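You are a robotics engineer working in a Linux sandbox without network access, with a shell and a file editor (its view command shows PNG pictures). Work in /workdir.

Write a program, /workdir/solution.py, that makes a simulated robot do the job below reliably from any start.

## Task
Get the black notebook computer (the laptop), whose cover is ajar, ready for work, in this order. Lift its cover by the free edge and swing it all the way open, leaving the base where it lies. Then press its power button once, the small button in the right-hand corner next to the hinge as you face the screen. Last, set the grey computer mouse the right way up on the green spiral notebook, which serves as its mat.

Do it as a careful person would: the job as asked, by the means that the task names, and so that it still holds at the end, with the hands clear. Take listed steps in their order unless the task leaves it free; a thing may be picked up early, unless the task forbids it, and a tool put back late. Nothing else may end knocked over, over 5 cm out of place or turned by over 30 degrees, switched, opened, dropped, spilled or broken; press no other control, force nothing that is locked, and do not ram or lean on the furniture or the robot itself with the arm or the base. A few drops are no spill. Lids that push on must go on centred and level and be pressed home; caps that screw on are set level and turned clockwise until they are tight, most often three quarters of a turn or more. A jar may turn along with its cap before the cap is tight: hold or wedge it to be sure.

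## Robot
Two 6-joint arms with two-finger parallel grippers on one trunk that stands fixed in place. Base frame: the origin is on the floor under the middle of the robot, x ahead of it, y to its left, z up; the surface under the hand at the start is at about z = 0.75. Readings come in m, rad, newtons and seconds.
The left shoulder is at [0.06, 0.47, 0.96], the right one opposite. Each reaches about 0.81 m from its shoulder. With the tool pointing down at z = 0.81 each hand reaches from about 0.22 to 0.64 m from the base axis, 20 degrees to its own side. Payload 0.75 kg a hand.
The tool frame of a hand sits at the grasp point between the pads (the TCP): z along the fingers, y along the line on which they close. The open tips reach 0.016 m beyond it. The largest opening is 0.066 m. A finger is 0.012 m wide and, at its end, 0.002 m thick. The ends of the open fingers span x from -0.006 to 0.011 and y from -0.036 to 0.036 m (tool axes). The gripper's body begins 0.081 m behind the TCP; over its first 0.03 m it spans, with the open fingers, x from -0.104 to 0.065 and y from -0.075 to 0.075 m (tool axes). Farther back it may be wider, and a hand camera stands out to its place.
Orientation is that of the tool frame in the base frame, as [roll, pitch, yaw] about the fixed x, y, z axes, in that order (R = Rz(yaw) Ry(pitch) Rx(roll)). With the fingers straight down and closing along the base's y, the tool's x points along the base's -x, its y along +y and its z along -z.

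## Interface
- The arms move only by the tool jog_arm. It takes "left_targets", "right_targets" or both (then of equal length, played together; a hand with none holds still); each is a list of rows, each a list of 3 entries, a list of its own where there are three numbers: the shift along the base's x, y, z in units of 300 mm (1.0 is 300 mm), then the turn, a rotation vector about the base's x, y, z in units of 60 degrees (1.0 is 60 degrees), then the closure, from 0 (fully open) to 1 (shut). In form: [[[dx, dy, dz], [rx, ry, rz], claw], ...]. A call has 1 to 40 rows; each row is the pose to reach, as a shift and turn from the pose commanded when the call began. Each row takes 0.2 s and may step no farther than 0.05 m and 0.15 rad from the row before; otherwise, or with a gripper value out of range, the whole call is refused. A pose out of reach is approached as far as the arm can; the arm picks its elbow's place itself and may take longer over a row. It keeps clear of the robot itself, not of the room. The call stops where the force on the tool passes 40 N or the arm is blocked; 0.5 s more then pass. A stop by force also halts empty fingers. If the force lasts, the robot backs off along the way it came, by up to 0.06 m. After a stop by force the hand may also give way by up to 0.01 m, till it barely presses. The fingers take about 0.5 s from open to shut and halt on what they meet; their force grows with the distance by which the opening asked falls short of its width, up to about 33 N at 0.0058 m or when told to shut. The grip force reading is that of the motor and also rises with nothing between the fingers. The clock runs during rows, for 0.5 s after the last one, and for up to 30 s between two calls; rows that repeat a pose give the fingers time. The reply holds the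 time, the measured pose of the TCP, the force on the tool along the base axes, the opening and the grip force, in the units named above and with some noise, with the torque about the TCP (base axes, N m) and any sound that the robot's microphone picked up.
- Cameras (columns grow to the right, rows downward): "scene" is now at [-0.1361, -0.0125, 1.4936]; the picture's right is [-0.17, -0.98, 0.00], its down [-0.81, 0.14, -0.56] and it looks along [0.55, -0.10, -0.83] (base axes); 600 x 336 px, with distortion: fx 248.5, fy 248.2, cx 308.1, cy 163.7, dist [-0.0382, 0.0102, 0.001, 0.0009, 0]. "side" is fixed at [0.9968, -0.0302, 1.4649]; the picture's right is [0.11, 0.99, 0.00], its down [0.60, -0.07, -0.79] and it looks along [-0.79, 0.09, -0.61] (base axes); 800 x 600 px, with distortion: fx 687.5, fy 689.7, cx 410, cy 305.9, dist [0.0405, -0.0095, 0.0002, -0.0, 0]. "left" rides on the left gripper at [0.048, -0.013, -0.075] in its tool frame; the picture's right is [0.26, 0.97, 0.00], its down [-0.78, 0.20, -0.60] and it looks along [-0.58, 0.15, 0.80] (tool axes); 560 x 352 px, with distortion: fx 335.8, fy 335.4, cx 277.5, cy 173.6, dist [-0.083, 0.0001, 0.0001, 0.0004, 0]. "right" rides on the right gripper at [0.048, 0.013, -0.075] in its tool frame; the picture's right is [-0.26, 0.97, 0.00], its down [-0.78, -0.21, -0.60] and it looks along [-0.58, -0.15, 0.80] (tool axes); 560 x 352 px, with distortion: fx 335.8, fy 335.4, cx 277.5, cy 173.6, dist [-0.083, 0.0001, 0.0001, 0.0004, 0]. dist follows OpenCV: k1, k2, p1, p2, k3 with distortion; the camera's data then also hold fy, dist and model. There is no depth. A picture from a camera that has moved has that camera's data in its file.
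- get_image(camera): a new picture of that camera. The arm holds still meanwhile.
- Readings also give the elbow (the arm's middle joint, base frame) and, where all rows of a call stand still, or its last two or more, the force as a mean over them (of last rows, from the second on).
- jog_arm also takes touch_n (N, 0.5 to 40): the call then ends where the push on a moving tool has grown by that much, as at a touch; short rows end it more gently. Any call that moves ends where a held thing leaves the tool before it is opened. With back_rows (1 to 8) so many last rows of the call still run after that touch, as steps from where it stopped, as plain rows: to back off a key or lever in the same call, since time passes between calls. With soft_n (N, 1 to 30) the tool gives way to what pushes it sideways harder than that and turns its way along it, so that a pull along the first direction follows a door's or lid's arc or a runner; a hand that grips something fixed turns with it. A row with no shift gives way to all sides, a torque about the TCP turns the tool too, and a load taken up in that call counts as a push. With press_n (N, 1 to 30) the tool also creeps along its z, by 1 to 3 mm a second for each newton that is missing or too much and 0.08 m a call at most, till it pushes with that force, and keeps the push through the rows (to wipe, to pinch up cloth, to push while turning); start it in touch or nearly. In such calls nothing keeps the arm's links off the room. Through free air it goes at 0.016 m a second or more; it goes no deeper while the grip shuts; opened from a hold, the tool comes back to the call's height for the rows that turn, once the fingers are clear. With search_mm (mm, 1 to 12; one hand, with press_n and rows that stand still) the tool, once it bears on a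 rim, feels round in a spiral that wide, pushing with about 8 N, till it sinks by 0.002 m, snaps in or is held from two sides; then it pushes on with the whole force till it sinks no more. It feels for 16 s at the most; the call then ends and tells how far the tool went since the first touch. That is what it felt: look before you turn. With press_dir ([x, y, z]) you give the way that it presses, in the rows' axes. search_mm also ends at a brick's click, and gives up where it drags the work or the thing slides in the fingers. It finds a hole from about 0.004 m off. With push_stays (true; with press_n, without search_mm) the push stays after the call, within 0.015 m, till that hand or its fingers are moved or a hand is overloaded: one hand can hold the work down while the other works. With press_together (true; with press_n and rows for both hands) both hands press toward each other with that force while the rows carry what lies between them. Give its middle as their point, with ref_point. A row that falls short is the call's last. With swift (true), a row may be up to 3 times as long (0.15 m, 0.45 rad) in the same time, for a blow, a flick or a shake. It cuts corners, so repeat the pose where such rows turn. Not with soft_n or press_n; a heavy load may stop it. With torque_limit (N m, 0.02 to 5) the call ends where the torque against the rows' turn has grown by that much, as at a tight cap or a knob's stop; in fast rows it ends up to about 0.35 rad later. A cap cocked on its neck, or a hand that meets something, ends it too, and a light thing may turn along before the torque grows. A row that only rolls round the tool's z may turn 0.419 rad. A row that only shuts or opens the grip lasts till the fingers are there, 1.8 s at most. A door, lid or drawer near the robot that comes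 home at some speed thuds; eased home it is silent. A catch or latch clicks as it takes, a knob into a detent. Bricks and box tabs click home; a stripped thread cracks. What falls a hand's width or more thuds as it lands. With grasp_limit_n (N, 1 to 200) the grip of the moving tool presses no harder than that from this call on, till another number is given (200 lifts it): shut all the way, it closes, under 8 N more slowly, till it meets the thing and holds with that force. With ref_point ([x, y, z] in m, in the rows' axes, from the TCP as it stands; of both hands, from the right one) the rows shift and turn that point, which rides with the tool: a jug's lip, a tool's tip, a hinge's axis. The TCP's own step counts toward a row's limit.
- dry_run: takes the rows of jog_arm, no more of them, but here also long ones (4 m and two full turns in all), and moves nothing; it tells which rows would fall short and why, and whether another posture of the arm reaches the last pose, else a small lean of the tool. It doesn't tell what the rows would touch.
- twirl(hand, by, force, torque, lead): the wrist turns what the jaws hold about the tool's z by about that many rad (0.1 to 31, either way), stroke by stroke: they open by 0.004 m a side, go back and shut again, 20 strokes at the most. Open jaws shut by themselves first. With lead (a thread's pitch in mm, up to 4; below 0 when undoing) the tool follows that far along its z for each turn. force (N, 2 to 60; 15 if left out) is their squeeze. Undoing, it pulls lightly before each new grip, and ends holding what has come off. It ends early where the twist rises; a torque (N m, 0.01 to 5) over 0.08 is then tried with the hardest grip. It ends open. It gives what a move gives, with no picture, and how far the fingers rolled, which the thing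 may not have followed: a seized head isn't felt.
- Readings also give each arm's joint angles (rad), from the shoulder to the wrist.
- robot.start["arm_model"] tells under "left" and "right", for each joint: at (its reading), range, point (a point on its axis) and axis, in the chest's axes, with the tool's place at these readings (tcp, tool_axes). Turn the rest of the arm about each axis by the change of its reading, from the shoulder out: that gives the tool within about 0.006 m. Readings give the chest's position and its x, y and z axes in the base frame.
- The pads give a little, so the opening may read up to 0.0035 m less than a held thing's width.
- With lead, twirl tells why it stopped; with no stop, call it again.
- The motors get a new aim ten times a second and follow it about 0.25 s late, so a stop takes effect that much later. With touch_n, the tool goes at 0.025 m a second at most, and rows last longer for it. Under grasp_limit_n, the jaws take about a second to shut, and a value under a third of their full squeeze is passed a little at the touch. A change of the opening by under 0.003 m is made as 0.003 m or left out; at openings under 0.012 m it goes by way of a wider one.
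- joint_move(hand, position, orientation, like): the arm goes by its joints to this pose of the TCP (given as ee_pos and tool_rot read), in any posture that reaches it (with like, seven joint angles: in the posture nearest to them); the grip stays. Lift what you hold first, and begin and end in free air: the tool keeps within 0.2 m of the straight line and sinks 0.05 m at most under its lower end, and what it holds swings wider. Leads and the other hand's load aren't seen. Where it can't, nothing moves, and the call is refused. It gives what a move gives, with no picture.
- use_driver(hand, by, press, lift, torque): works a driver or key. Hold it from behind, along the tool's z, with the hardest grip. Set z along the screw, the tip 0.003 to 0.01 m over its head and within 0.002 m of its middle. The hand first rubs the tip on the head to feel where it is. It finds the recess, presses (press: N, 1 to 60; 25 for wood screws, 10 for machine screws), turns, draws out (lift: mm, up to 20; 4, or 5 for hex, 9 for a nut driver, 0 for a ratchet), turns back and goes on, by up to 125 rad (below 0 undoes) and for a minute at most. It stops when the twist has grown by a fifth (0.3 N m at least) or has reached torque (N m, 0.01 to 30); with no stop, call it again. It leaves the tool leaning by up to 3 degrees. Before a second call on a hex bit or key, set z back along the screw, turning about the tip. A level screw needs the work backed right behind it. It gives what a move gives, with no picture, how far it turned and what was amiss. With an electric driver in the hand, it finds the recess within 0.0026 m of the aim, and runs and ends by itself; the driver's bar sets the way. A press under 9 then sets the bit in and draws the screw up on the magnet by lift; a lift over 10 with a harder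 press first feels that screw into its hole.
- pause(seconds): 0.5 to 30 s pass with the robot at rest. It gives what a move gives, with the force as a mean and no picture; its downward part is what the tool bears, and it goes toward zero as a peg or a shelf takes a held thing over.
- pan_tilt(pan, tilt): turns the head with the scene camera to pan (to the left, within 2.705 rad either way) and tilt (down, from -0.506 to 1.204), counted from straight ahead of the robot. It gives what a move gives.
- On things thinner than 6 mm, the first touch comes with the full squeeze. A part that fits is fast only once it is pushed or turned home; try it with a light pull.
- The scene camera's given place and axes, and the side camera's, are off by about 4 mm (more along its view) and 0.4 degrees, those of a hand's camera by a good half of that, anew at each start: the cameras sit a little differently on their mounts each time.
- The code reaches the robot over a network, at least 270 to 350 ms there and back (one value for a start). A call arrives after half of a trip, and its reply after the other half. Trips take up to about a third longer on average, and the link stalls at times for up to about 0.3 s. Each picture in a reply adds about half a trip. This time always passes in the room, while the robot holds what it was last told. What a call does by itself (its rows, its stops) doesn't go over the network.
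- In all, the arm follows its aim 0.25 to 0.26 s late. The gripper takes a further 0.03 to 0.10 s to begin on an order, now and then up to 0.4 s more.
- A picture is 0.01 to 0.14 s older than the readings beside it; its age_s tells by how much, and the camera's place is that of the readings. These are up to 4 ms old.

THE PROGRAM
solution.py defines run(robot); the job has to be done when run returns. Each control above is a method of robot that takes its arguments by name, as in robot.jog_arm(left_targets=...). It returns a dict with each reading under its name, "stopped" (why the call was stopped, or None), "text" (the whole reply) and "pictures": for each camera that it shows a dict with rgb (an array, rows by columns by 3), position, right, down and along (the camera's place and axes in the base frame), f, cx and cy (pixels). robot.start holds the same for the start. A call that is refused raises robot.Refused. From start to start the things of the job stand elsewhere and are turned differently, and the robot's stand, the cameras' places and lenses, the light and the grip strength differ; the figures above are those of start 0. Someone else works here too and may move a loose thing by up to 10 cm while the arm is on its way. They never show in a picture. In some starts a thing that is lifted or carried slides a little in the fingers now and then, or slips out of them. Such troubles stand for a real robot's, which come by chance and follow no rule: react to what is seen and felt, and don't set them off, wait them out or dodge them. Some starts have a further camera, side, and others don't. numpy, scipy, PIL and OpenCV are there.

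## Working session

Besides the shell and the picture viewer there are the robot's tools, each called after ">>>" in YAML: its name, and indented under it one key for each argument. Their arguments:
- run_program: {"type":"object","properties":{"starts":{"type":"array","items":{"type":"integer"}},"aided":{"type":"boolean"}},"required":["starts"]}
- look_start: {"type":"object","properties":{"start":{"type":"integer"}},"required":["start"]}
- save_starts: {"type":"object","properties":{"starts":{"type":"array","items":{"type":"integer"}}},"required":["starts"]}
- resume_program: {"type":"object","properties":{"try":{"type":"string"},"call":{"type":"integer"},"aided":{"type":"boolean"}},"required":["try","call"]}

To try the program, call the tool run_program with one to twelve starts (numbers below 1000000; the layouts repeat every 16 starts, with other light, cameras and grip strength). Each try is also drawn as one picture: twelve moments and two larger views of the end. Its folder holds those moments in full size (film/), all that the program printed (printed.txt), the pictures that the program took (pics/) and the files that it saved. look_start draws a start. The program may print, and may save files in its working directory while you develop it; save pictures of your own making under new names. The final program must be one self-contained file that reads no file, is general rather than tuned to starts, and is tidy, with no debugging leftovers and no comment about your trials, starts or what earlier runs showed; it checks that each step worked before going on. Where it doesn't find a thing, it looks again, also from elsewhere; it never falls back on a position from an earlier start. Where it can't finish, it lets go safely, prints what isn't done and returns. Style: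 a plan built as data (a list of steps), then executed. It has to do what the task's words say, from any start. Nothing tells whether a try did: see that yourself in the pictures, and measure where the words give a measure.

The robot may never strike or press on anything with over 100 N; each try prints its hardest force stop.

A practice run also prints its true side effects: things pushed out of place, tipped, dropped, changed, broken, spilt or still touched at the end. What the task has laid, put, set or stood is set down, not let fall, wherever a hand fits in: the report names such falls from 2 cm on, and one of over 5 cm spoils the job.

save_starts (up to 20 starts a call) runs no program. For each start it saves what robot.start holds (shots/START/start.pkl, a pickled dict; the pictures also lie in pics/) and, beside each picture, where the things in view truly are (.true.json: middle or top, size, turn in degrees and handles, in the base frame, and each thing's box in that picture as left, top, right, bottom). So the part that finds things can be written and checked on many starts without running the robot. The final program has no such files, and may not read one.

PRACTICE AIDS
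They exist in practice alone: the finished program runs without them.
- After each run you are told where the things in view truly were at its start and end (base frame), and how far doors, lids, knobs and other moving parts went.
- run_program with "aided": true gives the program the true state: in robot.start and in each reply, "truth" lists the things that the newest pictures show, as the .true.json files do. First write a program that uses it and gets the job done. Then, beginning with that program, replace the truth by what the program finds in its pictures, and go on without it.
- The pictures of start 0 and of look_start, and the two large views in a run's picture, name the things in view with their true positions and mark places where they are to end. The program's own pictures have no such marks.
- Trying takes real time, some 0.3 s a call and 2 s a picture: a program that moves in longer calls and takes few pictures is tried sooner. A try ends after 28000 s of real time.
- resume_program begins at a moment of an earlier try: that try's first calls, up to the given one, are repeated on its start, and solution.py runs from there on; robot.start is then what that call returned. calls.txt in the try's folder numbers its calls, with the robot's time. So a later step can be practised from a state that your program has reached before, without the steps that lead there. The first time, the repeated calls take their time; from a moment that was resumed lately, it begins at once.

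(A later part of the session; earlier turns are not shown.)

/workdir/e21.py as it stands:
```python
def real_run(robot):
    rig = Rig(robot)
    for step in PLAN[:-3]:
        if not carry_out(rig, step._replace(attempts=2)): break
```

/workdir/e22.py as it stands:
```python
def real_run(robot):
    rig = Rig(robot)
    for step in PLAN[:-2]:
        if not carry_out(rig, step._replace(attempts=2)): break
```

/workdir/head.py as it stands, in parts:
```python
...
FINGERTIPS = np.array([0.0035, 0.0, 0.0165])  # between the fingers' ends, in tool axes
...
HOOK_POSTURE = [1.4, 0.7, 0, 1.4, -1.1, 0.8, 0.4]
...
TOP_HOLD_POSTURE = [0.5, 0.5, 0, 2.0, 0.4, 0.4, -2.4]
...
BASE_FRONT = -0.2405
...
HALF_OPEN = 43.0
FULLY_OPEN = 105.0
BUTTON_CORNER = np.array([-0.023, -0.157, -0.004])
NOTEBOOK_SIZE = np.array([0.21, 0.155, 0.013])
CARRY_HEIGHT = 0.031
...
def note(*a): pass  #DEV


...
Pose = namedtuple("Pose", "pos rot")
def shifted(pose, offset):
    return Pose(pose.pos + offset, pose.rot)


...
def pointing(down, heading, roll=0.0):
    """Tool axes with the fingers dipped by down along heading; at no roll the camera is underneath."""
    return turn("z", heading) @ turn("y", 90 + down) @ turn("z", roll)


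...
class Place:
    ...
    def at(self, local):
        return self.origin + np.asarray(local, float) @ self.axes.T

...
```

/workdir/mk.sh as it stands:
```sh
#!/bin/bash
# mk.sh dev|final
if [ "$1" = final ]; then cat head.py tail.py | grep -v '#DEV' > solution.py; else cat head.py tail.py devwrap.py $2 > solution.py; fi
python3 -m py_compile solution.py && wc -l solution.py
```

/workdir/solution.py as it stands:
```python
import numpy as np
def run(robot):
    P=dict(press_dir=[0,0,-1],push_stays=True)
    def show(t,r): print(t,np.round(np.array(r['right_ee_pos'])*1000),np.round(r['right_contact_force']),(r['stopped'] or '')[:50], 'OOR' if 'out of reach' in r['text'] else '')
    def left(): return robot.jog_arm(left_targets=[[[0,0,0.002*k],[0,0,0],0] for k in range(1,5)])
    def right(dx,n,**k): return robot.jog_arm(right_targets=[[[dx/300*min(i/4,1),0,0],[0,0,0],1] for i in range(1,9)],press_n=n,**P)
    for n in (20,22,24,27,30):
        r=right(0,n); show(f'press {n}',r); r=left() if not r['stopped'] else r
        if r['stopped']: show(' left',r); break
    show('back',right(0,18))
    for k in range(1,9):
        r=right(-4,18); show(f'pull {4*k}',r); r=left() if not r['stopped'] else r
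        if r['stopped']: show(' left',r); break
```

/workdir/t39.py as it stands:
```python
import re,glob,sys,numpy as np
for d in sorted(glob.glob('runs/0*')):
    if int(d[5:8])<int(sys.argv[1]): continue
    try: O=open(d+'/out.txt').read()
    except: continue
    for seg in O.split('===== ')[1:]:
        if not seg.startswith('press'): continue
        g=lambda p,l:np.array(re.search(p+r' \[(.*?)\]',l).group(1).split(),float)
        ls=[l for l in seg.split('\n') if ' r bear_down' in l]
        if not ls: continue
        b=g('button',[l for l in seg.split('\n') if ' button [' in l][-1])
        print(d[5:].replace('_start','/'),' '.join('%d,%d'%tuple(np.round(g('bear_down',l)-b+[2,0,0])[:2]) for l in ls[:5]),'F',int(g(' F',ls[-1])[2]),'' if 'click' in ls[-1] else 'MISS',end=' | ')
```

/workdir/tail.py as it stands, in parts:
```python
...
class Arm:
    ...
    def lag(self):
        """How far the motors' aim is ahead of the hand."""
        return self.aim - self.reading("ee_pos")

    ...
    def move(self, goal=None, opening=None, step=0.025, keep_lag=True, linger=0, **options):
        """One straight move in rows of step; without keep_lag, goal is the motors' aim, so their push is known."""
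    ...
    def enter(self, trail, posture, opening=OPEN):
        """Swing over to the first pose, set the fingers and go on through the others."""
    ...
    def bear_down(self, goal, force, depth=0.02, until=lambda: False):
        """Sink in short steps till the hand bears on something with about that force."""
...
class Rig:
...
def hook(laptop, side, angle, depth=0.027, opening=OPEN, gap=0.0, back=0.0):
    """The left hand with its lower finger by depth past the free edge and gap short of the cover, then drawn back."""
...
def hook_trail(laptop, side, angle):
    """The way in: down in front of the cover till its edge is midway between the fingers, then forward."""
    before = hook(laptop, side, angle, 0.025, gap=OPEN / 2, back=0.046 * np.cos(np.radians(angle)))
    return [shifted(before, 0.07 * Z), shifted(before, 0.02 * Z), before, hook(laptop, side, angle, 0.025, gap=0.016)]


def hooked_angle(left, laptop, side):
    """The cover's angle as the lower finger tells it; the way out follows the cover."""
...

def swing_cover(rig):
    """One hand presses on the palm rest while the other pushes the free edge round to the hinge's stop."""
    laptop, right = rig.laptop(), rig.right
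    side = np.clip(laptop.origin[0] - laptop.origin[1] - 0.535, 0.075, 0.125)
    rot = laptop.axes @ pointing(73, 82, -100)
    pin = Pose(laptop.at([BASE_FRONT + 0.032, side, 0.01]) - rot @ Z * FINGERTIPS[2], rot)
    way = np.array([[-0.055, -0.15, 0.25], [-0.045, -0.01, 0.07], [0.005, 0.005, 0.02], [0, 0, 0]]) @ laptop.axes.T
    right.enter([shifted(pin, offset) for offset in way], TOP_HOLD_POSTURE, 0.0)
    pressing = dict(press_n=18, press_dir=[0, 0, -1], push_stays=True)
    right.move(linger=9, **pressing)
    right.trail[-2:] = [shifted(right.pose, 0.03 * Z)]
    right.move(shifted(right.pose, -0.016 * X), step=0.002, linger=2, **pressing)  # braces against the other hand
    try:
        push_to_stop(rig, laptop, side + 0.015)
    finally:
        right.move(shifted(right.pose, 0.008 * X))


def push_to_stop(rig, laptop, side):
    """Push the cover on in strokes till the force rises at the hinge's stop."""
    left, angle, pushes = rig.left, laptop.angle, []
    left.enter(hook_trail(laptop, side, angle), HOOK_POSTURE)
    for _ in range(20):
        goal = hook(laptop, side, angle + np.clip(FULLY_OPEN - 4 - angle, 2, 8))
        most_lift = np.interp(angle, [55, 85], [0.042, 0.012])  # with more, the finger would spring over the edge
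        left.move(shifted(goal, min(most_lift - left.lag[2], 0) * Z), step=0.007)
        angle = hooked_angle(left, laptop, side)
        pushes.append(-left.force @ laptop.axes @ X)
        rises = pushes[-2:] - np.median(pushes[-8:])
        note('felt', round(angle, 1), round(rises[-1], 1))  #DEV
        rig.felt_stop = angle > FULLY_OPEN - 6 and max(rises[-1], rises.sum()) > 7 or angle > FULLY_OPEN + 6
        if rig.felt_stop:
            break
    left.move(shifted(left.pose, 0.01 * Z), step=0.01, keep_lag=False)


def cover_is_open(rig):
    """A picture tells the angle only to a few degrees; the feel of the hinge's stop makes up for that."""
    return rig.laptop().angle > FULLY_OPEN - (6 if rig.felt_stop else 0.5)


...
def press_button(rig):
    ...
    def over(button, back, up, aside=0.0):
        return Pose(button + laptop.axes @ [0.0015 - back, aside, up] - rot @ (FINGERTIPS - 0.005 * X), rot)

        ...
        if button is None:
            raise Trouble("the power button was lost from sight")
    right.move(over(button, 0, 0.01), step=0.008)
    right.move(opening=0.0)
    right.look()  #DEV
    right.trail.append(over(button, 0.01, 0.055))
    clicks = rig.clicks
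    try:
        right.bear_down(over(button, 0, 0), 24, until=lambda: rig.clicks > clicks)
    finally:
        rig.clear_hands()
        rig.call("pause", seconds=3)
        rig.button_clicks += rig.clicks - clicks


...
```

>>> resume_program:
  try: "047_start1019"
  call: 120
  aided: true

```text
start 1019: the program ran to its end; ended at 260 s after 24 calls; force stops 1, the hardest at 40 N; side effects: laptop is still touched; picture: runs/048_start1019/film.png
truly, at the start (base frame, m): laptop lid middle [0.382, -0.08, 0.813], turned to 20.0 degrees (shut 0.0, open 105.0); computer mouse middle [0.295, 0.2, 0.769], turned 0.0 degrees; notebook middle [0.471, 0.2, 0.756], turned 90.0 degrees; laptop middle [0.375, -0.08, 0.76], turned 90.0 degrees
truly, at the end (base frame, m): laptop lid middle [0.421, -0.08, 0.858], turned to 46.6 degrees (shut 0.0, open 105.0); computer mouse middle [0.295, 0.2, 0.769], turned 0.0 degrees; notebook middle [0.471, 0.2, 0.756], turned 90.0 degrees; laptop middle [0.384, -0.079, 0.76], turned 88.0 degrees; Left key middle [0.527, 0.467, 0.772], slid to -0.0 (shut 0.0, open 0.004); Down key middle [0.526, 0.448, 0.772], slid to -0.0 (shut 0.0, open 0.004); right Ctrl key middle [0.527, 0.493, 0.772], slid to -0.0 (shut 0.0, open 0.004); Right key middle [0.526, 0.43, 0.772], slid to -0.0 (shut 0.0, open 0.004); Menu key middle [0.528, 0.516, 0.772], slid to -0.0 (shut 0.0, open 0.004); number pad 0 key middle [0.525, 0.397, 0.772], slid to -0.0 (shut 0.0, open 0.004); number pad Enter key middle [0.533, 0.35, 0.772], slid to -0.0 (shut 0.0, open 0.004); Up key middle [0.545, 0.448, 0.772], slid to -0.0 (shut 0.0, open 0.004); number pad dot key middle [0.524, 0.369, 0.772], slid to -0.0 (shut 0.0, open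 0.004); right Shift key middle [0.546, 0.506, 0.772], slid to -0.0 (shut 0.0, open 0.004); number pad 1 key middle [0.544, 0.406, 0.772], slid to -0.0 (shut 0.0, open 0.004); number pad 2 key middle [0.543, 0.387, 0.772], slid to -0.0 (shut 0.0, open 0.004)
truly, parts that move: laptop lid turns from 0 (shut) to 105 (open) degrees: 20 at the start, 19.8 to 47.1 on the way, 46.6 at the end; Left key slides from 0 (shut) to 4 (open) mm: -0 at the start, -0 to -0 on the way, -0 at the end; Down key slides from 0 (shut) to 4 (open) mm: -0 at the start, -0 to -0 on the way, -0 at the end; right Ctrl key slides from 0 (shut) to 4 (open) mm: -0 at the start, -0 to -0 on the way, -0 at the end; Right key slides from 0 (shut) to 4 (open) mm: -0 at the start, -0 to -0 on the way, -0 at the end; Menu key slides from 0 (shut) to 4 (open) mm: -0 at the start, -0 to -0 on the way, -0 at the end; number pad 0 key slides from 0 (shut) to 4 (open) mm: -0 at the start, -0 to -0 on the way, -0 at the end; Fn key slides from 0 (shut) to 4 (open) mm: -0 at the start, -0 to -0 on the way, -0 at the end
press 20 [295.   6. 780.] [-3. -5. 25.]  
press 22 [296.   6. 780.] [-5. -9. 29.]  
press 24 [296.   7. 780.] [ -6. -13.  30.]  
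press 27 [297.  12. 782.] [-1. -1.  0.] stopped in row 8 (right hand): the force on the to 
 left [297.  12. 782.] [-1. -1.  0.] stopped in row 8 (right hand): the force on the to 
back [300.  17. 780.] [ -7. -14.  22.]  
pull 4 [300.  18. 780.] [-1. -6. 21.]  
pull 8 [300.  18. 780.] [ 6.  1. 22.]  
pull 12 [300.  18. 780.] [ 8.  5. 19.]  OOR
pull 16 [300.  18. 780.] [ 7.  2. 21.]  OOR
pull 20 [300.  18. 780.] [ 7.  2. 22.]  OOR
pull 24 [300.  18. 780.] [ 8.  2. 22.]  OOR
pull 28 [300.  18. 780.] [ 7.  3. 21.]  OOR
pull 32 [300.  18. 780.] [ 7.  2. 21.]  OOR
```

```bash
cd /workdir && python3 t39.py 15 | tr '|' '\n' | grep -v MISS | awk '{print $NF}' | sort -n | tail -4 | xargs; python3 - <<'E'
s=open('/workdir/tail.py').read()
old=s[s.index('    pressing = dict(press_n=18'):s.index('    try:\n        push_to_stop')]
new='''    right.bear_down(pin, 13, depth=0.045)
    right.trail[-2:] = [shifted(right.pose, 0.03 * Z)]
    right.move(shifted(right.pose, -0.014 * X), step=0.003)  # braces against the other hand
    right.bear_down(right.pose, 14)
'''
s=s.replace(old,new).replace('over(button, 0, 0), 24,','over(button, 0, 0), 16,')
open('/workdir/tail.py','w').write(s)
E
./mk.sh dev e21.py
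```

```text
15 15 16 16
1081 solution.py
```

>>> run_program:
  starts: [1019,2020,125]
  aided: true

```text
start 1019: the program ran to its end; ended at 236 s after 135 calls; force stops 0; side effects: none; picture: runs/049_start1019/film.png
truly, at the start (base frame, m): laptop lid middle [0.382, -0.08, 0.813], turned to 20.0 degrees (shut 0.0, open 105.0); computer mouse middle [0.295, 0.2, 0.769], turned 0.0 degrees; notebook middle [0.471, 0.2, 0.756], turned 90.0 degrees; laptop middle [0.375, -0.08, 0.76], turned 90.0 degrees
truly, at the end (base frame, m): laptop lid middle [0.546, -0.087, 0.887], turned to 105.0 degrees (shut 0.0, open 105.0); laptop power button middle [0.486, -0.243, 0.766], slid to -0.0 (shut 0.0, open 0.002); computer mouse middle [0.295, 0.2, 0.769], turned 0.0 degrees; notebook middle [0.471, 0.2, 0.756], turned 90.0 degrees; Left key middle [0.527, 0.467, 0.772], slid to -0.0 (shut 0.0, open 0.004); Down key middle [0.526, 0.448, 0.772], slid to -0.0 (shut 0.0, open 0.004); right Ctrl key middle [0.527, 0.493, 0.772], slid to -0.0 (shut 0.0, open 0.004); Right key middle [0.526, 0.43, 0.772], slid to -0.0 (shut 0.0, open 0.004); number pad 0 key middle [0.525, 0.397, 0.772], slid to -0.0 (shut 0.0, open 0.004); Fn key middle [0.529, 0.54, 0.772], slid to -0.0 (shut 0.0, open 0.004); Up key middle [0.545, 0.448, 0.772], slid to -0.0 (shut 0.0, open 0.004); number pad dot key middle [0.524, 0.369, 0.772], slid to -0.0 (shut 0.0, open 0.004); right Shift key middle [0.546, 0.506, 0.772], slid to -0.0 (shut 0.0, open 0.004); number pad 1 key middle [0.544, 0.406, 0.772], slid to -0.0 (shut 0.0, open 0.004); number pad 2 key middle [0.543, 0.387, 0.772], slid to -0.0 (shut 0.0, open 0.004); number pad Enter key middle [0.533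, 0.35, 0.772], slid to -0.0 (shut 0.0, open 0.004)
truly, parts that move: laptop lid turns from 0 (shut) to 105 (open) degrees: 20 at the start, 19.8 to 105 on the way, 105 at the end; Left key slides from 0 (shut) to 4 (open) mm: -0 at the start, -0 to -0 on the way, -0 at the end; Down key slides from 0 (shut) to 4 (open) mm: -0 at the start, -0 to -0 on the way, -0 at the end; right Ctrl key slides from 0 (shut) to 4 (open) mm: -0 at the start, -0 to -0 on the way, -0 at the end; Right key slides from 0 (shut) to 4 (open) mm: -0 at the start, -0 to -0 on the way, -0 at the end; Menu key slides from 0 (shut) to 4 (open) mm: -0 at the start, -0 to -0 on the way, -0 at the end; number pad 0 key slides from 0 (shut) to 4 (open) mm: -0 at the start, -0 to -0 on the way, -0 at the end; Fn key slides from 0 (shut) to 4 (open) mm: -0 at the start, -0 to -0 on the way, -0 at the end

start 2020: the program ran to its end; ended at 221 s after 136 calls; force stops 0; side effects: none; picture: runs/049_start2020/film.png
truly, at the start (base frame, m): laptop lid middle [0.432, -0.13, 0.813], turned to 20.0 degrees (shut 0.0, open 105.0); computer mouse middle [0.332, 0.226, 0.769], turned 171.0 degrees; notebook middle [0.495, 0.17, 0.756], turned -90.0 degrees; laptop middle [0.425, -0.13, 0.76], turned 90.0 degrees
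truly, at the end (base frame, m): laptop lid middle [0.591, -0.144, 0.887], turned to 105.0 degrees (shut 0.0, open 105.0); computer mouse middle [0.332, 0.226, 0.769], turned 171.0 degrees; notebook middle [0.495, 0.17, 0.756], turned -90.0 degrees; Menu key middle [0.578, 0.466, 0.772], slid to -0.0 (shut 0.0, open 0.004); right Ctrl key middle [0.577, 0.443, 0.772], slid to -0.0 (shut 0.0, open 0.004); Fn key middle [0.579, 0.489, 0.772], slid to -0.0 (shut 0.0, open 0.004); Left key middle [0.577, 0.417, 0.772], slid to -0.0 (shut 0.0, open 0.004); right Alt key middle [0.579, 0.513, 0.772], slid to -0.0 (shut 0.0, open 0.004); Down key middle [0.576, 0.398, 0.772], slid to -0.0 (shut 0.0, open 0.004); Right key middle [0.576, 0.38, 0.772], slid to -0.0 (shut 0.0, open 0.004); right Shift key middle [0.597, 0.456, 0.772], slid to -0.0 (shut 0.0, open 0.004); slash key middle [0.597, 0.491, 0.772], slid to -0.0 (shut 0.0, open 0.004); dot key middle [0.598, 0.51, 0.772], slid to -0.0 (shut 0.0, open 0.004); number pad 0 key middle [0.575, 0.347, 0.772], slid to -0.0 (shut 0.0, open 0.004); Space key middle [0.581, 0.583, 0.772], slid to -0.0 (shut 0.0, open 0.004); Up key middle [0.595, 0.398, 0.772], slid to -0.0 (shut 0.0, open 0.004)
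truly, parts that move: laptop lid turns from 0 (shut) to 105 (open) degrees: 20 at the start, 19.8 to 105 on the way, 105 at the end; Menu key slides from 0 (shut) to 4 (open) mm: -0 at the start, -0 to -0 on the way, -0 at the end; right Ctrl key slides from 0 (shut) to 4 (open) mm: -0 at the start, -0 to -0 on the way, -0 at the end; Fn key slides from 0 (shut) to 4 (open) mm: -0 at the start, -0 to -0 on the way, -0 at the end; Left key slides from 0 (shut) to 4 (open) mm: -0 at the start, -0 to -0 on the way, -0 at the end; right Alt key slides from 0 (shut) to 4 (open) mm: -0 at the start, -0 to -0 on the way, -0 at the end; Down key slides from 0 (shut) to 4 (open) mm: -0 at the start, -0 to -0 on the way, -0 at the end; Right key slides from 0 (shut) to 4 (open) mm: -0 at the start, -0 to -0 on the way, -0 at the end

start 125: the program ran to its end; ended at 222 s after 128 calls; force stops 0; side effects: none; picture: runs/049_start125/film.png
truly, at the start (base frame, m): laptop lid middle [0.332, -0.13, 0.813], turned to 20.0 degrees (shut 0.0, open 105.0); computer mouse middle [0.245, 0.15, 0.769], turned 0.0 degrees; notebook middle [0.41, 0.169, 0.756], turned 98.0 degrees; laptop middle [0.325, -0.13, 0.76], turned 90.0 degrees
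truly, at the end (base frame, m): laptop lid middle [0.478, -0.132, 0.887], turned to 105.0 degrees (shut 0.0, open 105.0); laptop power button middle [0.423, -0.29, 0.766], slid to -0.0 (shut 0.0, open 0.002); computer mouse middle [0.245, 0.15, 0.769], turned 0.0 degrees; notebook middle [0.41, 0.169, 0.756], turned 98.0 degrees; Menu key middle [0.478, 0.466, 0.772], slid to -0.0 (shut 0.0, open 0.004); right Ctrl key middle [0.477, 0.443, 0.772], slid to -0.0 (shut 0.0, open 0.004); Fn key middle [0.479, 0.49, 0.772], slid to -0.0 (shut 0.0, open 0.004); Left key middle [0.477, 0.417, 0.772], slid to -0.0 (shut 0.0, open 0.004); right Alt key middle [0.479, 0.513, 0.772], slid to -0.0 (shut 0.0, open 0.004); Down key middle [0.476, 0.398, 0.772], slid to -0.0 (shut 0.0, open 0.004); Right key middle [0.476, 0.38, 0.772], slid to -0.0 (shut 0.0, open 0.004); right Shift key middle [0.496, 0.456, 0.772], slid to -0.0 (shut 0.0, open 0.004); slash key middle [0.497, 0.491, 0.772], slid to -0.0 (shut 0.0, open 0.004); dot key middle [0.498, 0.51, 0.772], slid to -0.0 (shut 0.0, open 0.004); Up key middle [0.495, 0.398, 0.772], slid to -0.0 (shut 0.0, open 0.004); comma key middle [0.498, 0.529, 0.772], slid to -0.0 (shut 0.0, open 0.004)
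truly, parts that move: laptop lid turns from 0 (shut) to 105 (open) degrees: 20 at the start, 19.8 to 105 on the way, 105 at the end; Menu key slides from 0 (shut) to 4 (open) mm: -0 at the start, -0 to -0 on the way, -0 at the end; right Ctrl key slides from 0 (shut) to 4 (open) mm: -0 at the start, -0 to -0 on the way, -0 at the end; Fn key slides from 0 (shut) to 4 (open) mm: -0 at the start, -0 to -0 on the way, -0 at the end; Left key slides from 0 (shut) to 4 (open) mm: -0 at the start, -0 to -0 on the way, -0 at the end; right Alt key slides from 0 (shut) to 4 (open) mm: -0 at the start, -0 to -0 on the way, -0 at the end; Down key slides from 0 (shut) to 4 (open) mm: -0 at the start, -0 to -0 on the way, -0 at the end; Right key slides from 0 (shut) to 4 (open) mm: -0 at the start, -0 to -0 on the way, -0 at the end
```

```bash
cd /workdir && python3 t35.py 049 push_to_s "ang F dx"; for s in 1019 2020 125; do awk '/swing the cover/{p=1} p' runs/049_start$s/out.txt | grep -E '^[0-9]+ r (swing_cov|bear_d)' | tail -5 | cut -c1-130; awk '/swing the cover/{p=1} p' runs/049_start$s/out.txt | grep push_to | grep -o 'R \[.*' | cut -c3-28 | sed -n '2p;5p;11p' | xargs; done
```

```text
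049_start1019
  ang  49  49  55  64  72  82  90  99 104 105 105 105 105 105 105 105
  F    15  33  27  31  29  30  27  26  24  29  31  28  31  33  38  19
  dx    4   6   7   7   7   7   7   7   7   7  10  14  17  21  24  25
049_start125
  ang  49  50  56  64  70  78  87  96  99 102 103 105 105 105
  F    14  35  27  27  26  26  25  26  24  21  24  29  27  18
  dx    0   2   3   3   3   3   3   3   3   3   3   3   5   6
049_start2020
  ang  46  47  54  62  69  77  87  96 102 104 105 105 105 105
  F    16  37  32  33  32  29  30  27  28  29  26  33  34  24
  dx   13  15  15  15  15  15  15  15  15  15  15  17  20  20
97 r bear_down [296 -5 783] e [1 1 3] 0 lag [-1 -0 -10] F [-9 -16 22] w 0 | lid 48.9 [4 -2 0] -0.6
98 r swing_cov [296 -4 783] e [14 1 0] 1 lag [-15 -1 -10] F [12 6 15] w 0 | lid 48.9 [4 -2 0] -0.6
99 r bear_down [296 -4 783] e [-0 -0 4] 0 lag [-15 -1 -14] F [9 2 20] w 0 | lid 48.9 [4 -2 0] -0.6
100 r bear_down [296 -4 783] e [0 0 2] 0 lag [-15 -1 -17] F [8 -1 25] w 0 | lid 48.9 [4 -2 0] -0.6
120 r swing_cov [296 -1 784] e [-8 0 0] 1 lag [-7 -5 -17] F [-5 -14 20] w 0 | lid 105.0 [25 -6 0] -4.6
[297 -2 784] [6 -3 18] [297 -2 783] [6 -2 18] [297 -1 783] [4 -2 13]
100 r bear_down [360 -1 782] e [1 1 2] 0 lag [-2 -2 -13] F [-6 -12 27] w 0 | lid 46.5 [12 -9 0] -3.4
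101 r swing_cov [360 -1 782] e [14 0 0] 2 lag [-16 -2 -13] F [15 10 13] w 0 | lid 46.4 [13 -9 0] -3.4
102 r bear_down [360 -1 782] e [-0 0 5] 0 lag [-16 -2 -18] F [11 6 20] w 0 | lid 46.4 [13 -9 0] -3.4
103 r bear_down [360 -1 782] e [-0 0 2] 0 lag [-16 -2 -21] F [8 2 25] w 0 | lid 46.4 [13 -9 0] -3.4
121 r swing_cov [363 1 782] e [-8 0 0] 1 lag [-10 -3 -21] F [-7 -14 20] w 0 | lid 105.0 [20 -12 0] -5.2
[363 -1 782] [8 -1 20] [363 -0 782] [8 0 18] [363 0 782] [9 0 17]
94 r bear_down [232 -58 782] e [0 2 3] 0 lag [2 1 -6] F [-5 -11 21] w 0 | lid 49.2 [1 1 0] -0.6
95 r swing_cov [233 -57 782] e [14 1 -0] 2 lag [-12 0 -6] F [9 -0 18] w 0 | lid 49.2 [1 1 0] -0.6
96 r bear_down [232 -57 782] e [-0 1 3] 0 lag [-12 -0 -9] F [7 -4 20] w 0 | lid 49.2 [0 2 0] -0.6
97 r bear_down [232 -56 782] e [-0 1 2] 0 lag [-12 -1 -12] F [6 -5 22] w 0 | lid 49.2 [0 2 0] -0.6
115 r swing_cov [233 -53 782] e [-8 -0 0] 1 lag [-5 -4 -12] F [-4 -10 17] w 0 | lid 105.0 [6 -1 0] -2.9
[233 -55 782] [6 -6 18] [234 -54 782] [6 -4 17] [234 -54 782] [6 -4 16]
```

```bash
cd /workdir && for d in runs/049*; do awk '/swing the cover/{p=1} p' $d/out.txt | grep -E 'felt' | tail -8 | awk '{printf "%s(%s) ",$3,$4}'; echo; done; python3 - <<'E'
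s=open('/workdir/tail.py').read()
old=s[s.index('def swing_cover'):s.index('def cover_is_open')]
new='''def swing_cover(rig):
    """One hand presses on the palm rest while the other pushes the free edge round to the hinge's stop."""
    laptop, right = rig.laptop(), rig.right
    side = np.clip(laptop.origin[0] - laptop.origin[1] - 0.535, 0.075, 0.125)
    rot = laptop.axes @ pointing(73, 82, -100)
    pin = Pose(laptop.at([BASE_FRONT + 0.032, side, 0.01]) - rot @ Z * FINGERTIPS[2], rot)
    way = np.array([[-0.055, -0.15, 0.25], [-0.045, -0.01, 0.07], [0.005, 0.005, 0.02], [0, 0, 0]]) @ laptop.axes.T
    right.enter([shifted(pin, offset) for offset in way], TOP_HOLD_POSTURE, 0.0)
    right.bear_down(pin, HOLD_FORCE, depth=0.045)
    right.trail[-2:] = [shifted(right.pose, 0.03 * Z)]
    right.move(shifted(right.pose, -0.014 * X), step=0.003)  # braces against the other hand
    try:
        push_to_stop(rig, laptop, side + 0.015)
    finally:
        right.move(shifted(right.pose, 0.008 * X))


def push_to_stop(rig, laptop, side):
    """Push the cover on in strokes till the force rises; the farther it has gone, the smaller a rise will do."""
    left, angle, pushes = rig.left, laptop.angle, []
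    left.enter(hook_trail(laptop, side, angle), HOOK_POSTURE)
    for _ in range(20):
        rig.right.bear_down(rig.right.pose, HOLD_FORCE)
        goal = hook(laptop, side, angle + np.clip(FULLY_OPEN - 4 - angle, 2, 8))
        most_lift = np.interp(angle, [55, 85], [0.042, 0.012])  # with more, the finger would spring over the edge
        left.move(shifted(goal, min(most_lift - left.lag[2], 0) * Z), step=0.007)
        angle = hooked_angle(left, laptop, side)
        pushes.append(-left.force @ laptop.axes @ X)
        rises = pushes[-2:] - np.median(pushes[-8:])
        note('felt', round(angle, 1), round(rises[-1], 1))  #DEV
        rig.felt_stop = max(rises[-1], rises.sum()) > np.interp(angle - FULLY_OPEN, [-7, -5, 0, 4, 6], [40, 7, 7, 2, -9])
        if rig.felt_stop:
            break
    left.move(shifted(left.pose, 0.01 * Z), step=0.01, keep_lag=False)


'''.replace('''        rig.felt_stop = max(rises[-1], rises.sum()) > np.interp(angle - FULLY_OPEN, [-7, -5, 0, 4, 6], [40, 7, 7, 2, -9])
''','''        enough = np.interp(angle - FULLY_OPEN, [-6, 0, 4, 6], [7, 7, 2, 0], left=np.inf, right=-np.inf)
        rig.felt_stop = max(rises[-1], rises.sum()) > enough
''')
s=s.replace(old,new)
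open('/workdir/tail.py','w').write(s)
s=open('/workdir/head.py').read()
s=s.replace('FULLY_OPEN = 105.0\n','FULLY_OPEN = 105.0\nHOLD_FORCE = 13.0  # on the palm rest\n')
open('/workdir/head.py','w').write(s)
E
./mk.sh dev e22.py
```

```text
96.0(1.2) 100.9(0.1) 102.4(2.5) 103.4(4.1) 104.6(1.0) 105.5(3.4) 106.7(3.7) 107.8(7.3) 
80.1(2.0) 89.2(1.5) 97.5(2.4) 101.3(0.5) 103.4(-1.0) 105.3(-0.2) 106.9(4.5) 107.9(4.0) 
76.6(0.0) 86.3(0.3) 94.8(-2.4) 100.7(-0.3) 102.5(0.2) 103.7(-1.1) 105.1(4.3) 106.1(5.3) 
1083 solution.py
```

>>> run_program:
  starts: [1019,2020,1016,1008]
  aided: true

```text
start 1019: the program ran to its end; ended at 342 s after 221 calls; force stops 0; side effects: none; picture: runs/050_start1019/film.png
truly, at the start (base frame, m): laptop lid middle [0.382, -0.08, 0.813], turned to 20.0 degrees (shut 0.0, open 105.0); computer mouse middle [0.295, 0.2, 0.769], turned 0.0 degrees; notebook middle [0.471, 0.2, 0.756], turned 90.0 degrees; laptop middle [0.375, -0.08, 0.76], turned 90.0 degrees
truly, at the end (base frame, m): laptop lid middle [0.53, -0.083, 0.887], turned to 105.0 degrees (shut 0.0, open 105.0); laptop power button middle [0.477, -0.242, 0.766], slid to -0.0 (shut 0.0, open 0.002); computer mouse middle [0.295, 0.2, 0.769], turned 0.0 degrees; notebook middle [0.471, 0.2, 0.756], turned 90.0 degrees; Left key middle [0.527, 0.467, 0.772], slid to -0.0 (shut 0.0, open 0.004); Down key middle [0.526, 0.448, 0.772], slid to -0.0 (shut 0.0, open 0.004); right Ctrl key middle [0.527, 0.493, 0.772], slid to -0.0 (shut 0.0, open 0.004); Right key middle [0.526, 0.43, 0.772], slid to -0.0 (shut 0.0, open 0.004); number pad 0 key middle [0.525, 0.397, 0.772], slid to -0.0 (shut 0.0, open 0.004); Up key middle [0.545, 0.448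, 0.772], slid to -0.0 (shut 0.0, open 0.004); number pad dot key middle [0.524, 0.369, 0.772], slid to -0.0 (shut 0.0, open 0.004); right Shift key middle [0.546, 0.506, 0.772], slid to -0.0 (shut 0.0, open 0.004); number pad 1 key middle [0.544, 0.406, 0.772], slid to -0.0 (shut 0.0, open 0.004); number pad 2 key middle [0.543, 0.387, 0.772], slid to -0.0 (shut 0.0, open 0.004); number pad Enter key middle [0.533, 0.35, 0.772], slid to -0.0 (shut 0.0, open 0.004); number pad 3 key middle [0.543, 0.369, 0.772], slid to -0.0 (shut 0.0, open 0.004)
truly, parts that move: laptop lid turns from 0 (shut) to 105 (open) degrees: 20 at the start, 19.8 to 105 on the way, 105 at the end; Left key slides from 0 (shut) to 4 (open) mm: -0 at the start, -0 to -0 on the way, -0 at the end; Down key slides from 0 (shut) to 4 (open) mm: -0 at the start, -0 to -0 on the way, -0 at the end; right Ctrl key slides from 0 (shut) to 4 (open) mm: -0 at the start, -0 to -0 on the way, -0 at the end; Right key slides from 0 (shut) to 4 (open) mm: -0 at the start, -0 to -0 on the way, -0 at the end; Menu key slides from 0 (shut) to 4 (open) mm: -0 at the start, -0 to -0 on the way, -0 at the end; number pad 0 key slides from 0 (shut) to 4 (open) mm: -0 at the start, -0 to -0 on the way, -0 at the end; Fn key slides from 0 (shut) to 4 (open) mm: -0 at the start, -0 to -0 on the way, -0 at the end
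Trying to swing the cover all the way open: the right hand felt nothing under it.

start 2020: the program ran to its end; ended at 298 s after 182 calls; force stops 3, the hardest at 74 N; side effects: laptop was pushed out of place; picture: runs/050_start2020/film.png
truly, at the start (base frame, m): laptop lid middle [0.432, -0.13, 0.813], turned to 20.0 degrees (shut 0.0, open 105.0); computer mouse middle [0.332, 0.226, 0.769], turned 171.0 degrees; notebook middle [0.495, 0.17, 0.756], turned -90.0 degrees; laptop middle [0.425, -0.13, 0.76], turned 90.0 degrees
truly, at the end (base frame, m): laptop lid middle [0.495, -0.193, 0.856], turned to 44.6 degrees (shut 0.0, open 105.0); laptop power button middle [0.519, -0.36, 0.766], slid to -0.0 (shut 0.0, open 0.002); computer mouse middle [0.332, 0.226, 0.769], turned 171.0 degrees; notebook middle [0.495, 0.17, 0.756], turned -90.0 degrees; Menu key middle [0.578, 0.466, 0.772], slid to -0.0 (shut 0.0, open 0.004); right Ctrl key middle [0.577, 0.443, 0.772], slid to -0.0 (shut 0.0, open 0.004); Fn key middle [0.579, 0.489, 0.772], slid to -0.0 (shut 0.0, open 0.004); Left key middle [0.577, 0.417, 0.772], slid to -0.0 (shut 0.0, open 0.004); right Alt key middle [0.579, 0.513, 0.772], slid to -0.0 (shut 0.0, open 0.004); Down key middle [0.576, 0.398, 0.772], slid to -0.0 (shut 0.0, open 0.004); Right key middle [0.576, 0.38, 0.772], slid to -0.0 (shut 0.0, open 0.004); right Shift key middle [0.597, 0.456, 0.772], slid to -0.0 (shut 0.0, open 0.004); slash key middle [0.597, 0.491, 0.772], slid to -0.0 (shut 0.0, open 0.004); dot key middle [0.598, 0.51, 0.772], slid to -0.0 (shut 0.0, open 0.004); number pad 0 key middle [0.575, 0.347, 0.772], slid to -0.0 (shut 0.0, open 0.004); Up key middle [0.595,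 0.398, 0.772], slid to -0.0 (shut 0.0, open 0.004)
truly, parts that move: laptop lid turns from 0 (shut) to 105 (open) degrees: 20 at the start, 19.8 to 45 on the way, 44.6 at the end; Menu key slides from 0 (shut) to 4 (open) mm: -0 at the start, -0 to -0 on the way, -0 at the end; right Ctrl key slides from 0 (shut) to 4 (open) mm: -0 at the start, -0 to -0 on the way, -0 at the end; Fn key slides from 0 (shut) to 4 (open) mm: -0 at the start, -0 to -0 on the way, -0 at the end; Left key slides from 0 (shut) to 4 (open) mm: -0 at the start, -0 to -0 on the way, -0 at the end; right Alt key slides from 0 (shut) to 4 (open) mm: -0 at the start, -0 to -0 on the way, -0 at the end; Down key slides from 0 (shut) to 4 (open) mm: -0 at the start, -0 to -0 on the way, -0 at the end; Right key slides from 0 (shut) to 4 (open) mm: -0 at the start, -0 to -0 on the way, -0 at the end
Trying to lift the cover by its free edge: stopped in row 2 (right hand): the force on the tool passed its limit at 74 N (the readings are from after the stop); the commanded pose is now the measured one.
Trying to swing the cover all the way open: stopped in row 8 (left hand): the force on the tool passed its limit at 40 N (the readings are from after the stop); the commanded pose is now the measured one.
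Trying to swing the cover all the way open: stopped in row 8 (left hand): the force on the tool passed its limit at 40 N (the readings are from after the stop); the commanded pose is now the measured one.

start 1016: the program ran to its end; ended at 258 s after 156 calls; force stops 0; side effects: none; picture: runs/050_start1016/film.png
truly, at the start (base frame, m): laptop lid middle [0.382, -0.08, 0.813], turned to 19.9 degrees (shut 0.0, open 105.0); computer mouse middle [0.295, 0.2, 0.769], turned 0.0 degrees; notebook middle [0.459, 0.221, 0.756], turned 96.0 degrees; laptop middle [0.375, -0.08, 0.76], turned 90.0 degrees
truly, at the end (base frame, m): laptop lid middle [0.523, -0.08, 0.887], turned to 105.0 degrees (shut 0.0, open 105.0); laptop power button middle [0.473, -0.24, 0.766], slid to -0.0 (shut 0.0, open 0.002); computer mouse middle [0.295, 0.2, 0.769], turned 0.0 degrees; notebook middle [0.459, 0.221, 0.756], turned 96.0 degrees; Left key middle [0.527, 0.467, 0.772], slid to -0.0 (shut 0.0, open 0.004); Down key middle [0.526, 0.448, 0.772], slid to -0.0 (shut 0.0, open 0.004); right Ctrl key middle [0.527, 0.493, 0.772], slid to -0.0 (shut 0.0, open 0.004); Right key middle [0.526, 0.43, 0.772], slid to -0.0 (shut 0.0, open 0.004); Menu key middle [0.528, 0.516, 0.772], slid to -0.0 (shut 0.0, open 0.004); number pad 0 key middle [0.525, 0.397, 0.772], slid to -0.0 (shut 0.0, open 0.004); Fn key middle [0.529, 0.539, 0.772], slid to -0.0 (shut 0.0, open 0.004); number pad dot key middle [0.524, 0.369, 0.772], slid to -0.0 (shut 0.0, open 0.004); Up key middle [0.545, 0.448, 0.772], slid to -0.0 (shut 0.0, open 0.004); right Alt key middle [0.529, 0.563, 0.772], slid to -0.0 (shut 0.0, open 0.004); right Shift key middle [0.547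, 0.506, 0.772], slid to -0.0 (shut 0.0, open 0.004); number pad 1 key middle [0.544, 0.406, 0.772], slid to -0.0 (shut 0.0, open 0.004)
truly, parts that move: laptop lid turns from 0 (shut) to 105 (open) degrees: 19.9 at the start, 19.8 to 105 on the way, 105 at the end; Left key slides from 0 (shut) to 4 (open) mm: -0 at the start, -0 to -0 on the way, -0 at the end; Down key slides from 0 (shut) to 4 (open) mm: -0 at the start, -0 to -0 on the way, -0 at the end; Right key slides from 0 (shut) to 4 (open) mm: -0 at the start, -0 to -0 on the way, -0 at the end; right Ctrl key slides from 0 (shut) to 4 (open) mm: -0 at the start, -0 to -0 on the way, -0 at the end; Menu key slides from 0 (shut) to 4 (open) mm: -0 at the start, -0 to -0 on the way, -0 at the end; number pad 0 key slides from 0 (shut) to 4 (open) mm: -0 at the start, -0 to -0 on the way, -0 at the end; Fn key slides from 0 (shut) to 4 (open) mm: -0 at the start, -0 to -0 on the way, -0 at the end

start 1008: the program ran to its end; ended at 359 s after 261 calls; force stops 0; side effects: none; picture: runs/050_start1008/film.png
truly, at the start (base frame, m): laptop lid middle [0.382, -0.03, 0.813], turned to 20.0 degrees (shut 0.0, open 105.0); computer mouse middle [0.28, 0.32, 0.769], turned 12.0 degrees; notebook middle [0.445, 0.27, 0.756], turned -90.0 degrees; laptop middle [0.375, -0.03, 0.76], turned 90.0 degrees
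truly, at the end (base frame, m): laptop lid middle [0.524, -0.036, 0.887], turned to 105.0 degrees (shut 0.0, open 105.0); laptop power button middle [0.471, -0.194, 0.766], slid to -0.0 (shut 0.0, open 0.002); computer mouse middle [0.28, 0.32, 0.769], turned 12.0 degrees; notebook middle [0.445, 0.27, 0.756], turned -90.0 degrees; Right key middle [0.526, 0.48, 0.772], slid to -0.0 (shut 0.0, open 0.004); number pad 0 key middle [0.525, 0.447, 0.772], slid to -0.0 (shut 0.0, open 0.004); Down key middle [0.526, 0.498, 0.772], slid to -0.0 (shut 0.0, open 0.004); number pad dot key middle [0.524, 0.419, 0.772], slid to -0.0 (shut 0.0, open 0.004); number pad 1 key middle [0.544, 0.456, 0.772], slid to -0.0 (shut 0.0, open 0.004); number pad Enter key middle [0.533, 0.4, 0.772], slid to -0.0 (shut 0.0, open 0.004); number pad 2 key middle [0.543, 0.437, 0.772], slid to -0.0 (shut 0.0, open 0.004); number pad 3 key middle [0.543, 0.418, 0.772], slid to -0.0 (shut 0.0, open 0.004); right Shift key middle [0.547, 0.556, 0.772], slid to -0.0 (shut 0.0, open 0.004); number pad 4 key middle [0.563, 0.455, 0.772], slid to -0.0 (shut 0.0, open 0.004); number pad 5 key middle [0.562, 0.437, 0.772], slid to -0.0 (shut 0.0, open 0.004); number pad 6 key middle [0.562, 0.418, 0.772], slid to -0.0 (shut 0.0, open 0.004)
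truly, parts that move: laptop lid turns from 0 (shut) to 105 (open) degrees: 20 at the start, 19.8 to 105 on the way, 105 at the end; Right key slides from 0 (shut) to 4 (open) mm: -0 at the start, -0 to -0 on the way, -0 at the end; number pad 0 key slides from 0 (shut) to 4 (open) mm: -0 at the start, -0 to -0 on the way, -0 at the end; Down key slides from 0 (shut) to 4 (open) mm: -0 at the start, -0 to -0 on the way, -0 at the end; number pad dot key slides from 0 (shut) to 4 (open) mm: -0 at the start, -0 to -0 on the way, -0 at the end; number pad 1 key slides from 0 (shut) to 4 (open) mm: -0 at the start, -0 to -0 on the way, -0 at the end; number pad Enter key slides from 0 (shut) to 4 (open) mm: -0 at the start, -0 to -0 on the way, -0 at the end; number pad 2 key slides from 0 (shut) to 4 (open) mm: -0 at the start, -0 to -0 on the way, -0 at the end
```

```bash
cd /workdir && python3 t35.py 050 push_to_s "ang dx"; for d in runs/050*; do awk '/swing the cover/{p=1} p' $d/out.txt | grep -E '^[0-9]+ r swing_cov' | tail -1 | cut -c1-100; awk '/swing the cover/{p=1} p' $d/out.txt | grep push_to | grep -o 'R \[.*' | awk '{printf "%s ",$7}'; echo; done; python3 t39.py 50
```

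```text
050_start1008
  ang  49  54  61  69  77  84  90  98 100 101 102 104 105 105
  dx    8   9   9   9   9   9   9   9   9   9   9   9  11  11
050_start1016
  ang  53  59  67  75  84  92 100 102 104 105 105 105
  dx    2   3   3   3   3   3   3   3   3   4   6   6
050_start1019
  ang  49  54  62  71  79  87  95 103 104 105
  dx    5   7   7   7   7   7   7   7   7   8
050_start2020
  ang  45  45
  dx   32  35
217 r swing_cov [294 48 783] e [-8 0 0] 0 lag [-18 -4 -261] F [6 -6 21] w 0 | lid 105.0 [11 -6 0] -2
16] 19] 19] 19] 19] 19] 19] 18] 19] 19] 19] 19] 20] 20] 
112 r swing_cov [287 1 784] e [-8 -0 0] 1 lag [-8 -5 -19] F [-6 -17 22] w 0 | lid 105.0 [6 0 0] -2.3
18] 19] 22] 21] 21] 21] 21] 21] 21] 22] 18] 22] 
176 r swing_cov [296 1 784] e [-7 1 0] 1 lag [-10 -5 -163] F [-4 -13 20] w 0 | lid 105.0 [10 -3 0] -
18] 18] 20] 19] 20] 19] 20] 19] 20] 20] 
169 r swing_cov [411 -43 786] e [-3 2 5] 0 lag [3 -2 -5] F [-14 -13 3] w 0 | lid 44.6 [35 -82 0] -13
3] 1] 
050/1008 -1,-2 -1,2 0,2 F 7  | 050/1016 1,0 1,2 0,2 F 11  | 050/1019 1,1 1,1 0,1 F 11  | 
```

```bash
cd /workdir && f=runs/050_start2020/out.txt; grep -B12 -A7 -m1 'stopped in row' $f | cut -c1-185; echo ...; awk '/===== swing the cover all the way open 0/{p=1} p' $f | head -22 | cut -c1-150; echo; awk '/===== swing the cover all the way open 0/{p=1} p' runs/050_start1008/out.txt | grep 'r bear_down' | sed -n '4,8p;30p' | cut -c1-200
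```

```text
54 l lift_cove [344 -106 880] e [0 4 -35] 0 lag [0 -4 35] F [8 -22 -10] w 14 | lid 26.2 [1 0 0] -0.0 R [360 -295 783] [-10 -2 24]
   #54 felt 26.8
55 l lift_cove [366 -104 890] e [-3 6 -37] 0 lag [3 -6 37] F [-2 3 -7] w 66 | lid 26.2 [1 0 0] -0.0 R [360 -295 783] [-10 -1 24]
56 l lift_cove [350 -107 889] e [1 3 -34] 1 lag [-1 -3 34] F [8 -21 -7] w 14 | lid 28.7 [2 -1 0] -0.0 R [360 -295 783] [-10 -0 24]
   #56 felt 29.3
57 l lift_cove [371 -104 901] e [-3 6 -36] 0 lag [3 -6 36] F [-2 4 -5] w 66 | lid 28.7 [2 -1 0] -0.0 R [360 -295 783] [-10 -1 24]
58 l lift_cove [356 -106 897] e [-0 4 -36] 0 lag [0 -4 36] F [8 -21 -8] w 14 | lid 31.3 [2 0 0] -0.0 R [360 -295 783] [-10 -2 24]
   #58 felt 31.9
59 l lift_cove [377 -104 912] e [-3 6 -34] 0 lag [3 -6 34] F [-2 5 -5] w 66 | lid 31.3 [2 0 0] -0.0 R [360 -295 783] [-10 -1 24]
60 l lift_cove [365 -106 906] e [1 4 -39] 0 lag [-1 -4 39] F [8 -23 -9] w 14 | lid 34.4 [2 -1 0] -0.0 R [360 -294 783] [-10 -1 24]
   #60 felt 34.8
61 l lift_cove [383 -106 924] e [-3 4 -33] 0 lag [3 -4 33] F [-3 8 -5] w 66 | lid 34.3 [2 -1 0] -0.0 R [360 -294 783] [-10 -3 24]
62 l lift_cove [380 -108 922] e [8 2 -32] 0 lag [-8 -2 32] F [1 -6 -1] w 40 | lid 35.0 [11 -57 0] -5.2 R [362 -295 783] [2 -1 2] stops so far: 1, the hardest at 74 N stopped in row 2 (r
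63 l lift_cove [378 -107 919] e [-2 1 -13] 1 lag [2 -1 13] F [-4 8 -5] w 66 | lid 35.0 [11 -57 0] -5.2 R [362 -295 783] [3 -1 1] stops so far: 1, the hardest at 74 N
   #63 PRINT Trying to lift the cover by its free edge: stopped in row 2 (right hand): the force on the tool passed its limit at 74 N (the readings are from after the stop); the command
64 l reach [369 -112 924] e [4 -2 6] 1 lag [-2 1 7] F [5 -16 -2] w 66 | lid 35.0 [11 -57 0] -5.2 R [362 -295 783] [2 1 1] stops so far: 1, the hardest at 74 N
65 l reach [324 -110 919] e [-1 1 -7] 1 lag [-1 0 14] F [5 -21 -6] w 66 | lid 35.0 [11 -57 0] -5.2 R [362 -295 783] [3 -2 -0] stops so far: 1, the hardest at 74 N
66 l reach [324 -108 941] e [-2 2 -6] 1 lag [0 -2 19] F [0 4 -9] w 66 | lid 34.9 [11 -57 0] -5.2 R [362 -295 783] [2 -1 0] stops so far: 1, the hardest at 74 N
67 l reach [325 -114 995] e [-0 -4 -1] 0 lag [0 2 20] F [-0 2 -8] w 66 | lid 34.9 [11 -57 0] -5.2 R [362 -295 783] [2 -0 0] stops so far: 1, the hardest at 74 N
68 l withdraw [302 469 1076] e [2 -1 -4] 2 lag [-4 -0 4] F [12 -0 5] w 66 | lid 34.9 [11 -57 0] -5.2 R [362 -295 783] [3 0 0] stops so far: 1, the hardest at 74 N
...
   #114 ===== swing the cover all the way open 0
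   #115 laptop [577.2 -204.3 -10.6 44.6] 0.367 ERR [5.2 0.7 0.3 -0.3]
116 r enter [314 -190 1043] e [2 -5 -5] 2 lag [1 5 5] F [-8 -9 -4] w 66 | lid 44.9 [29 -75 0] -10.9 stops so far: 1, the hardest at 74 N
117 r enter [313 -187 1043] e [-1 3 0] 0 lag [2 2 5] F [-5 -3 -1] w 0 | lid 44.9 [29 -75 0] -10.9 stops so far: 1, the hardest at 74 N
118 r enter [347 -52 865] e [-1 -3 -3] 1 lag [2 6 6] F [-7 -12 2] w 0 | lid 44.9 [29 -75 0] -10.9 stops so far: 1, the hardest at 74 N
119 r enter [396 -43 815] e [-3 1 -3] 0 lag [5 5 8] F [-10 -12 2] w 0 | lid 44.9 [29 -75 0] -10.9 stops so far: 1, the hardest at 74 N
120 r enter [397 -42 804] e [3 6 6] 1 lag [1 -1 2] F [3 4 6] w 0 | lid 44.9 [29 -75 0] -10.9 stops so far: 1, the hardest at 74 N
121 r bear_down [392 -48 797] e [-1 -0 -1] 0 lag [3 -1 3] F [2 3 5] w 0 | lid 44.9 [29 -75 0] -10.9 the right wrist leant on something, up to 11 N sto
122 r bear_down [392 -49 790] e [-1 -1 -1] 0 lag [4 0 4] F [-7 -6 4] w 0 | lid 44.9 [30 -75 0] -10.9 the right wrist leant on something, up to 5 N sto
123 r bear_down [394 -49 783] e [0 -1 -1] 0 lag [4 2 5] F [-2 -1 4] w 0 | lid 44.9 [30 -75 0] -10.9 the right wrist leant on something, up to 4 N stop
124 r bear_down [395 -48 781] e [1 -1 5] 0 lag [3 2 1] F [-8 -9 11] w 0 | lid 44.9 [30 -75 0] -10.9 stops so far: 1, the hardest at 74 N
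125 r bear_down [396 -47 781] e [1 1 6] 0 lag [2 2 -5] F [-10 -11 14] w 0 | lid 44.9 [30 -75 0] -10.9 stops so far: 1, the hardest at 74 N
126 r bear_down [397 -46 781] e [1 1 4] 0 lag [1 0 -9] F [-10 -13 20] w 0 | lid 44.8 [30 -75 0] -10.9 stops so far: 1, the hardest at 74 N
127 r swing_cov [397 -46 781] e [14 0 0] 2 lag [-13 -0 -9] F [15 8 12] w 0 | lid 44.8 [30 -75 0] -10.9 stops so far: 1, the hardest at 74 N
128 l enter [413 -16 1020] e [0 8 -7] 4 lag [1 -4 12] F [-9 16 -1] w 66 | lid 44.8 [30 -75 0] -10.9 R [397 -46 781] [13 8 10] stops so far: 1, the har
129 l enter [416 -26 986] e [3 -3 9] 1 lag [-2 -2 2] F [2 -4 4] w 66 | lid 44.8 [30 -75 0] -10.9 R [397 -46 781] [15 9 12] stops so far: 1, the hardes
130 l enter [412 -25 957] e [-1 -1 -0] 0 lag [-1 -1 3] F [1 -3 5] w 66 | lid 44.8 [30 -75 0] -10.9 R [397 -46 781] [14 8 12] stops so far: 1, the hard
131 l enter [445 -27 941] e [-4 3 -8] 1 lag [3 -4 11] F [-8 13 3] w 66 | lid 44.8 [30 -75 0] -10.9 R [397 -46 781] [14 8 12] stops so far: 1, the hard
132 r bear_down [397 -46 781] e [0 0 5] 0 lag [-13 -0 -15] F [8 1 18] w 0 | lid 44.8 [30 -75 0] -10.9 stops so far: 1, the hardest at 74 N
133 r bear_down [397 -46 781] e [0 0 3] 0 lag [-13 -0 -17] F [7 1 24] w 0 | lid 44.8 [30 -75 0] -10.9 stops so far: 1, the hardest at 74 N
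134 l push_to_s [472 -43 950] e [-15 -5 -27] 3 lag [18 1 38] F [9 -12 2] w 66 | lid 44.8 [32 -78 0] -11.5 R [400 -47 781] [-1 -3 3] stops so far: 2, t
135 r swing_cov [405 -45 785] e [-3 2 4] 0 lag [3 -2 -4] F [-13 -13 3] w 0 | lid 44.8 [32 -78 0] -11.5 stops so far: 2, the hardest at 74 N

85 r bear_down [290 40 783] e [1 0 6] 0 lag [-1 4 -2] F [-6 -17 12] w 0 | lid 48.0 [4 -2 0] -0.6
86 r bear_down [291 42 783] e [1 2 5] 0 lag [-1 2 -7] F [-6 -14 17] w 0 | lid 48.0 [4 -2 0] -0.6
87 r bear_down [291 42 783] e [0 1 3] 0 lag [-2 1 -10] F [-8 -22 20] w 0 | lid 48.0 [4 -2 0] -0.6
93 r bear_down [291 44 783] e [-0 0 4] 0 lag [-16 -1 -14] F [10 4 21] w 0 | lid 47.9 [4 -2 0] -0.6
95 r bear_down [294 45 783] e [0 0 4] 0 lag [-18 -2 -18] F [9 -1 18] w 0 | lid 48.7 [8 -6 0] -2.3
120 r bear_down [294 47 783] e [0 0 2] 0 lag [-19 -3 -66] F [8 -0 21] w 0 | lid 69.0 [9 -6 0] -2.3
```

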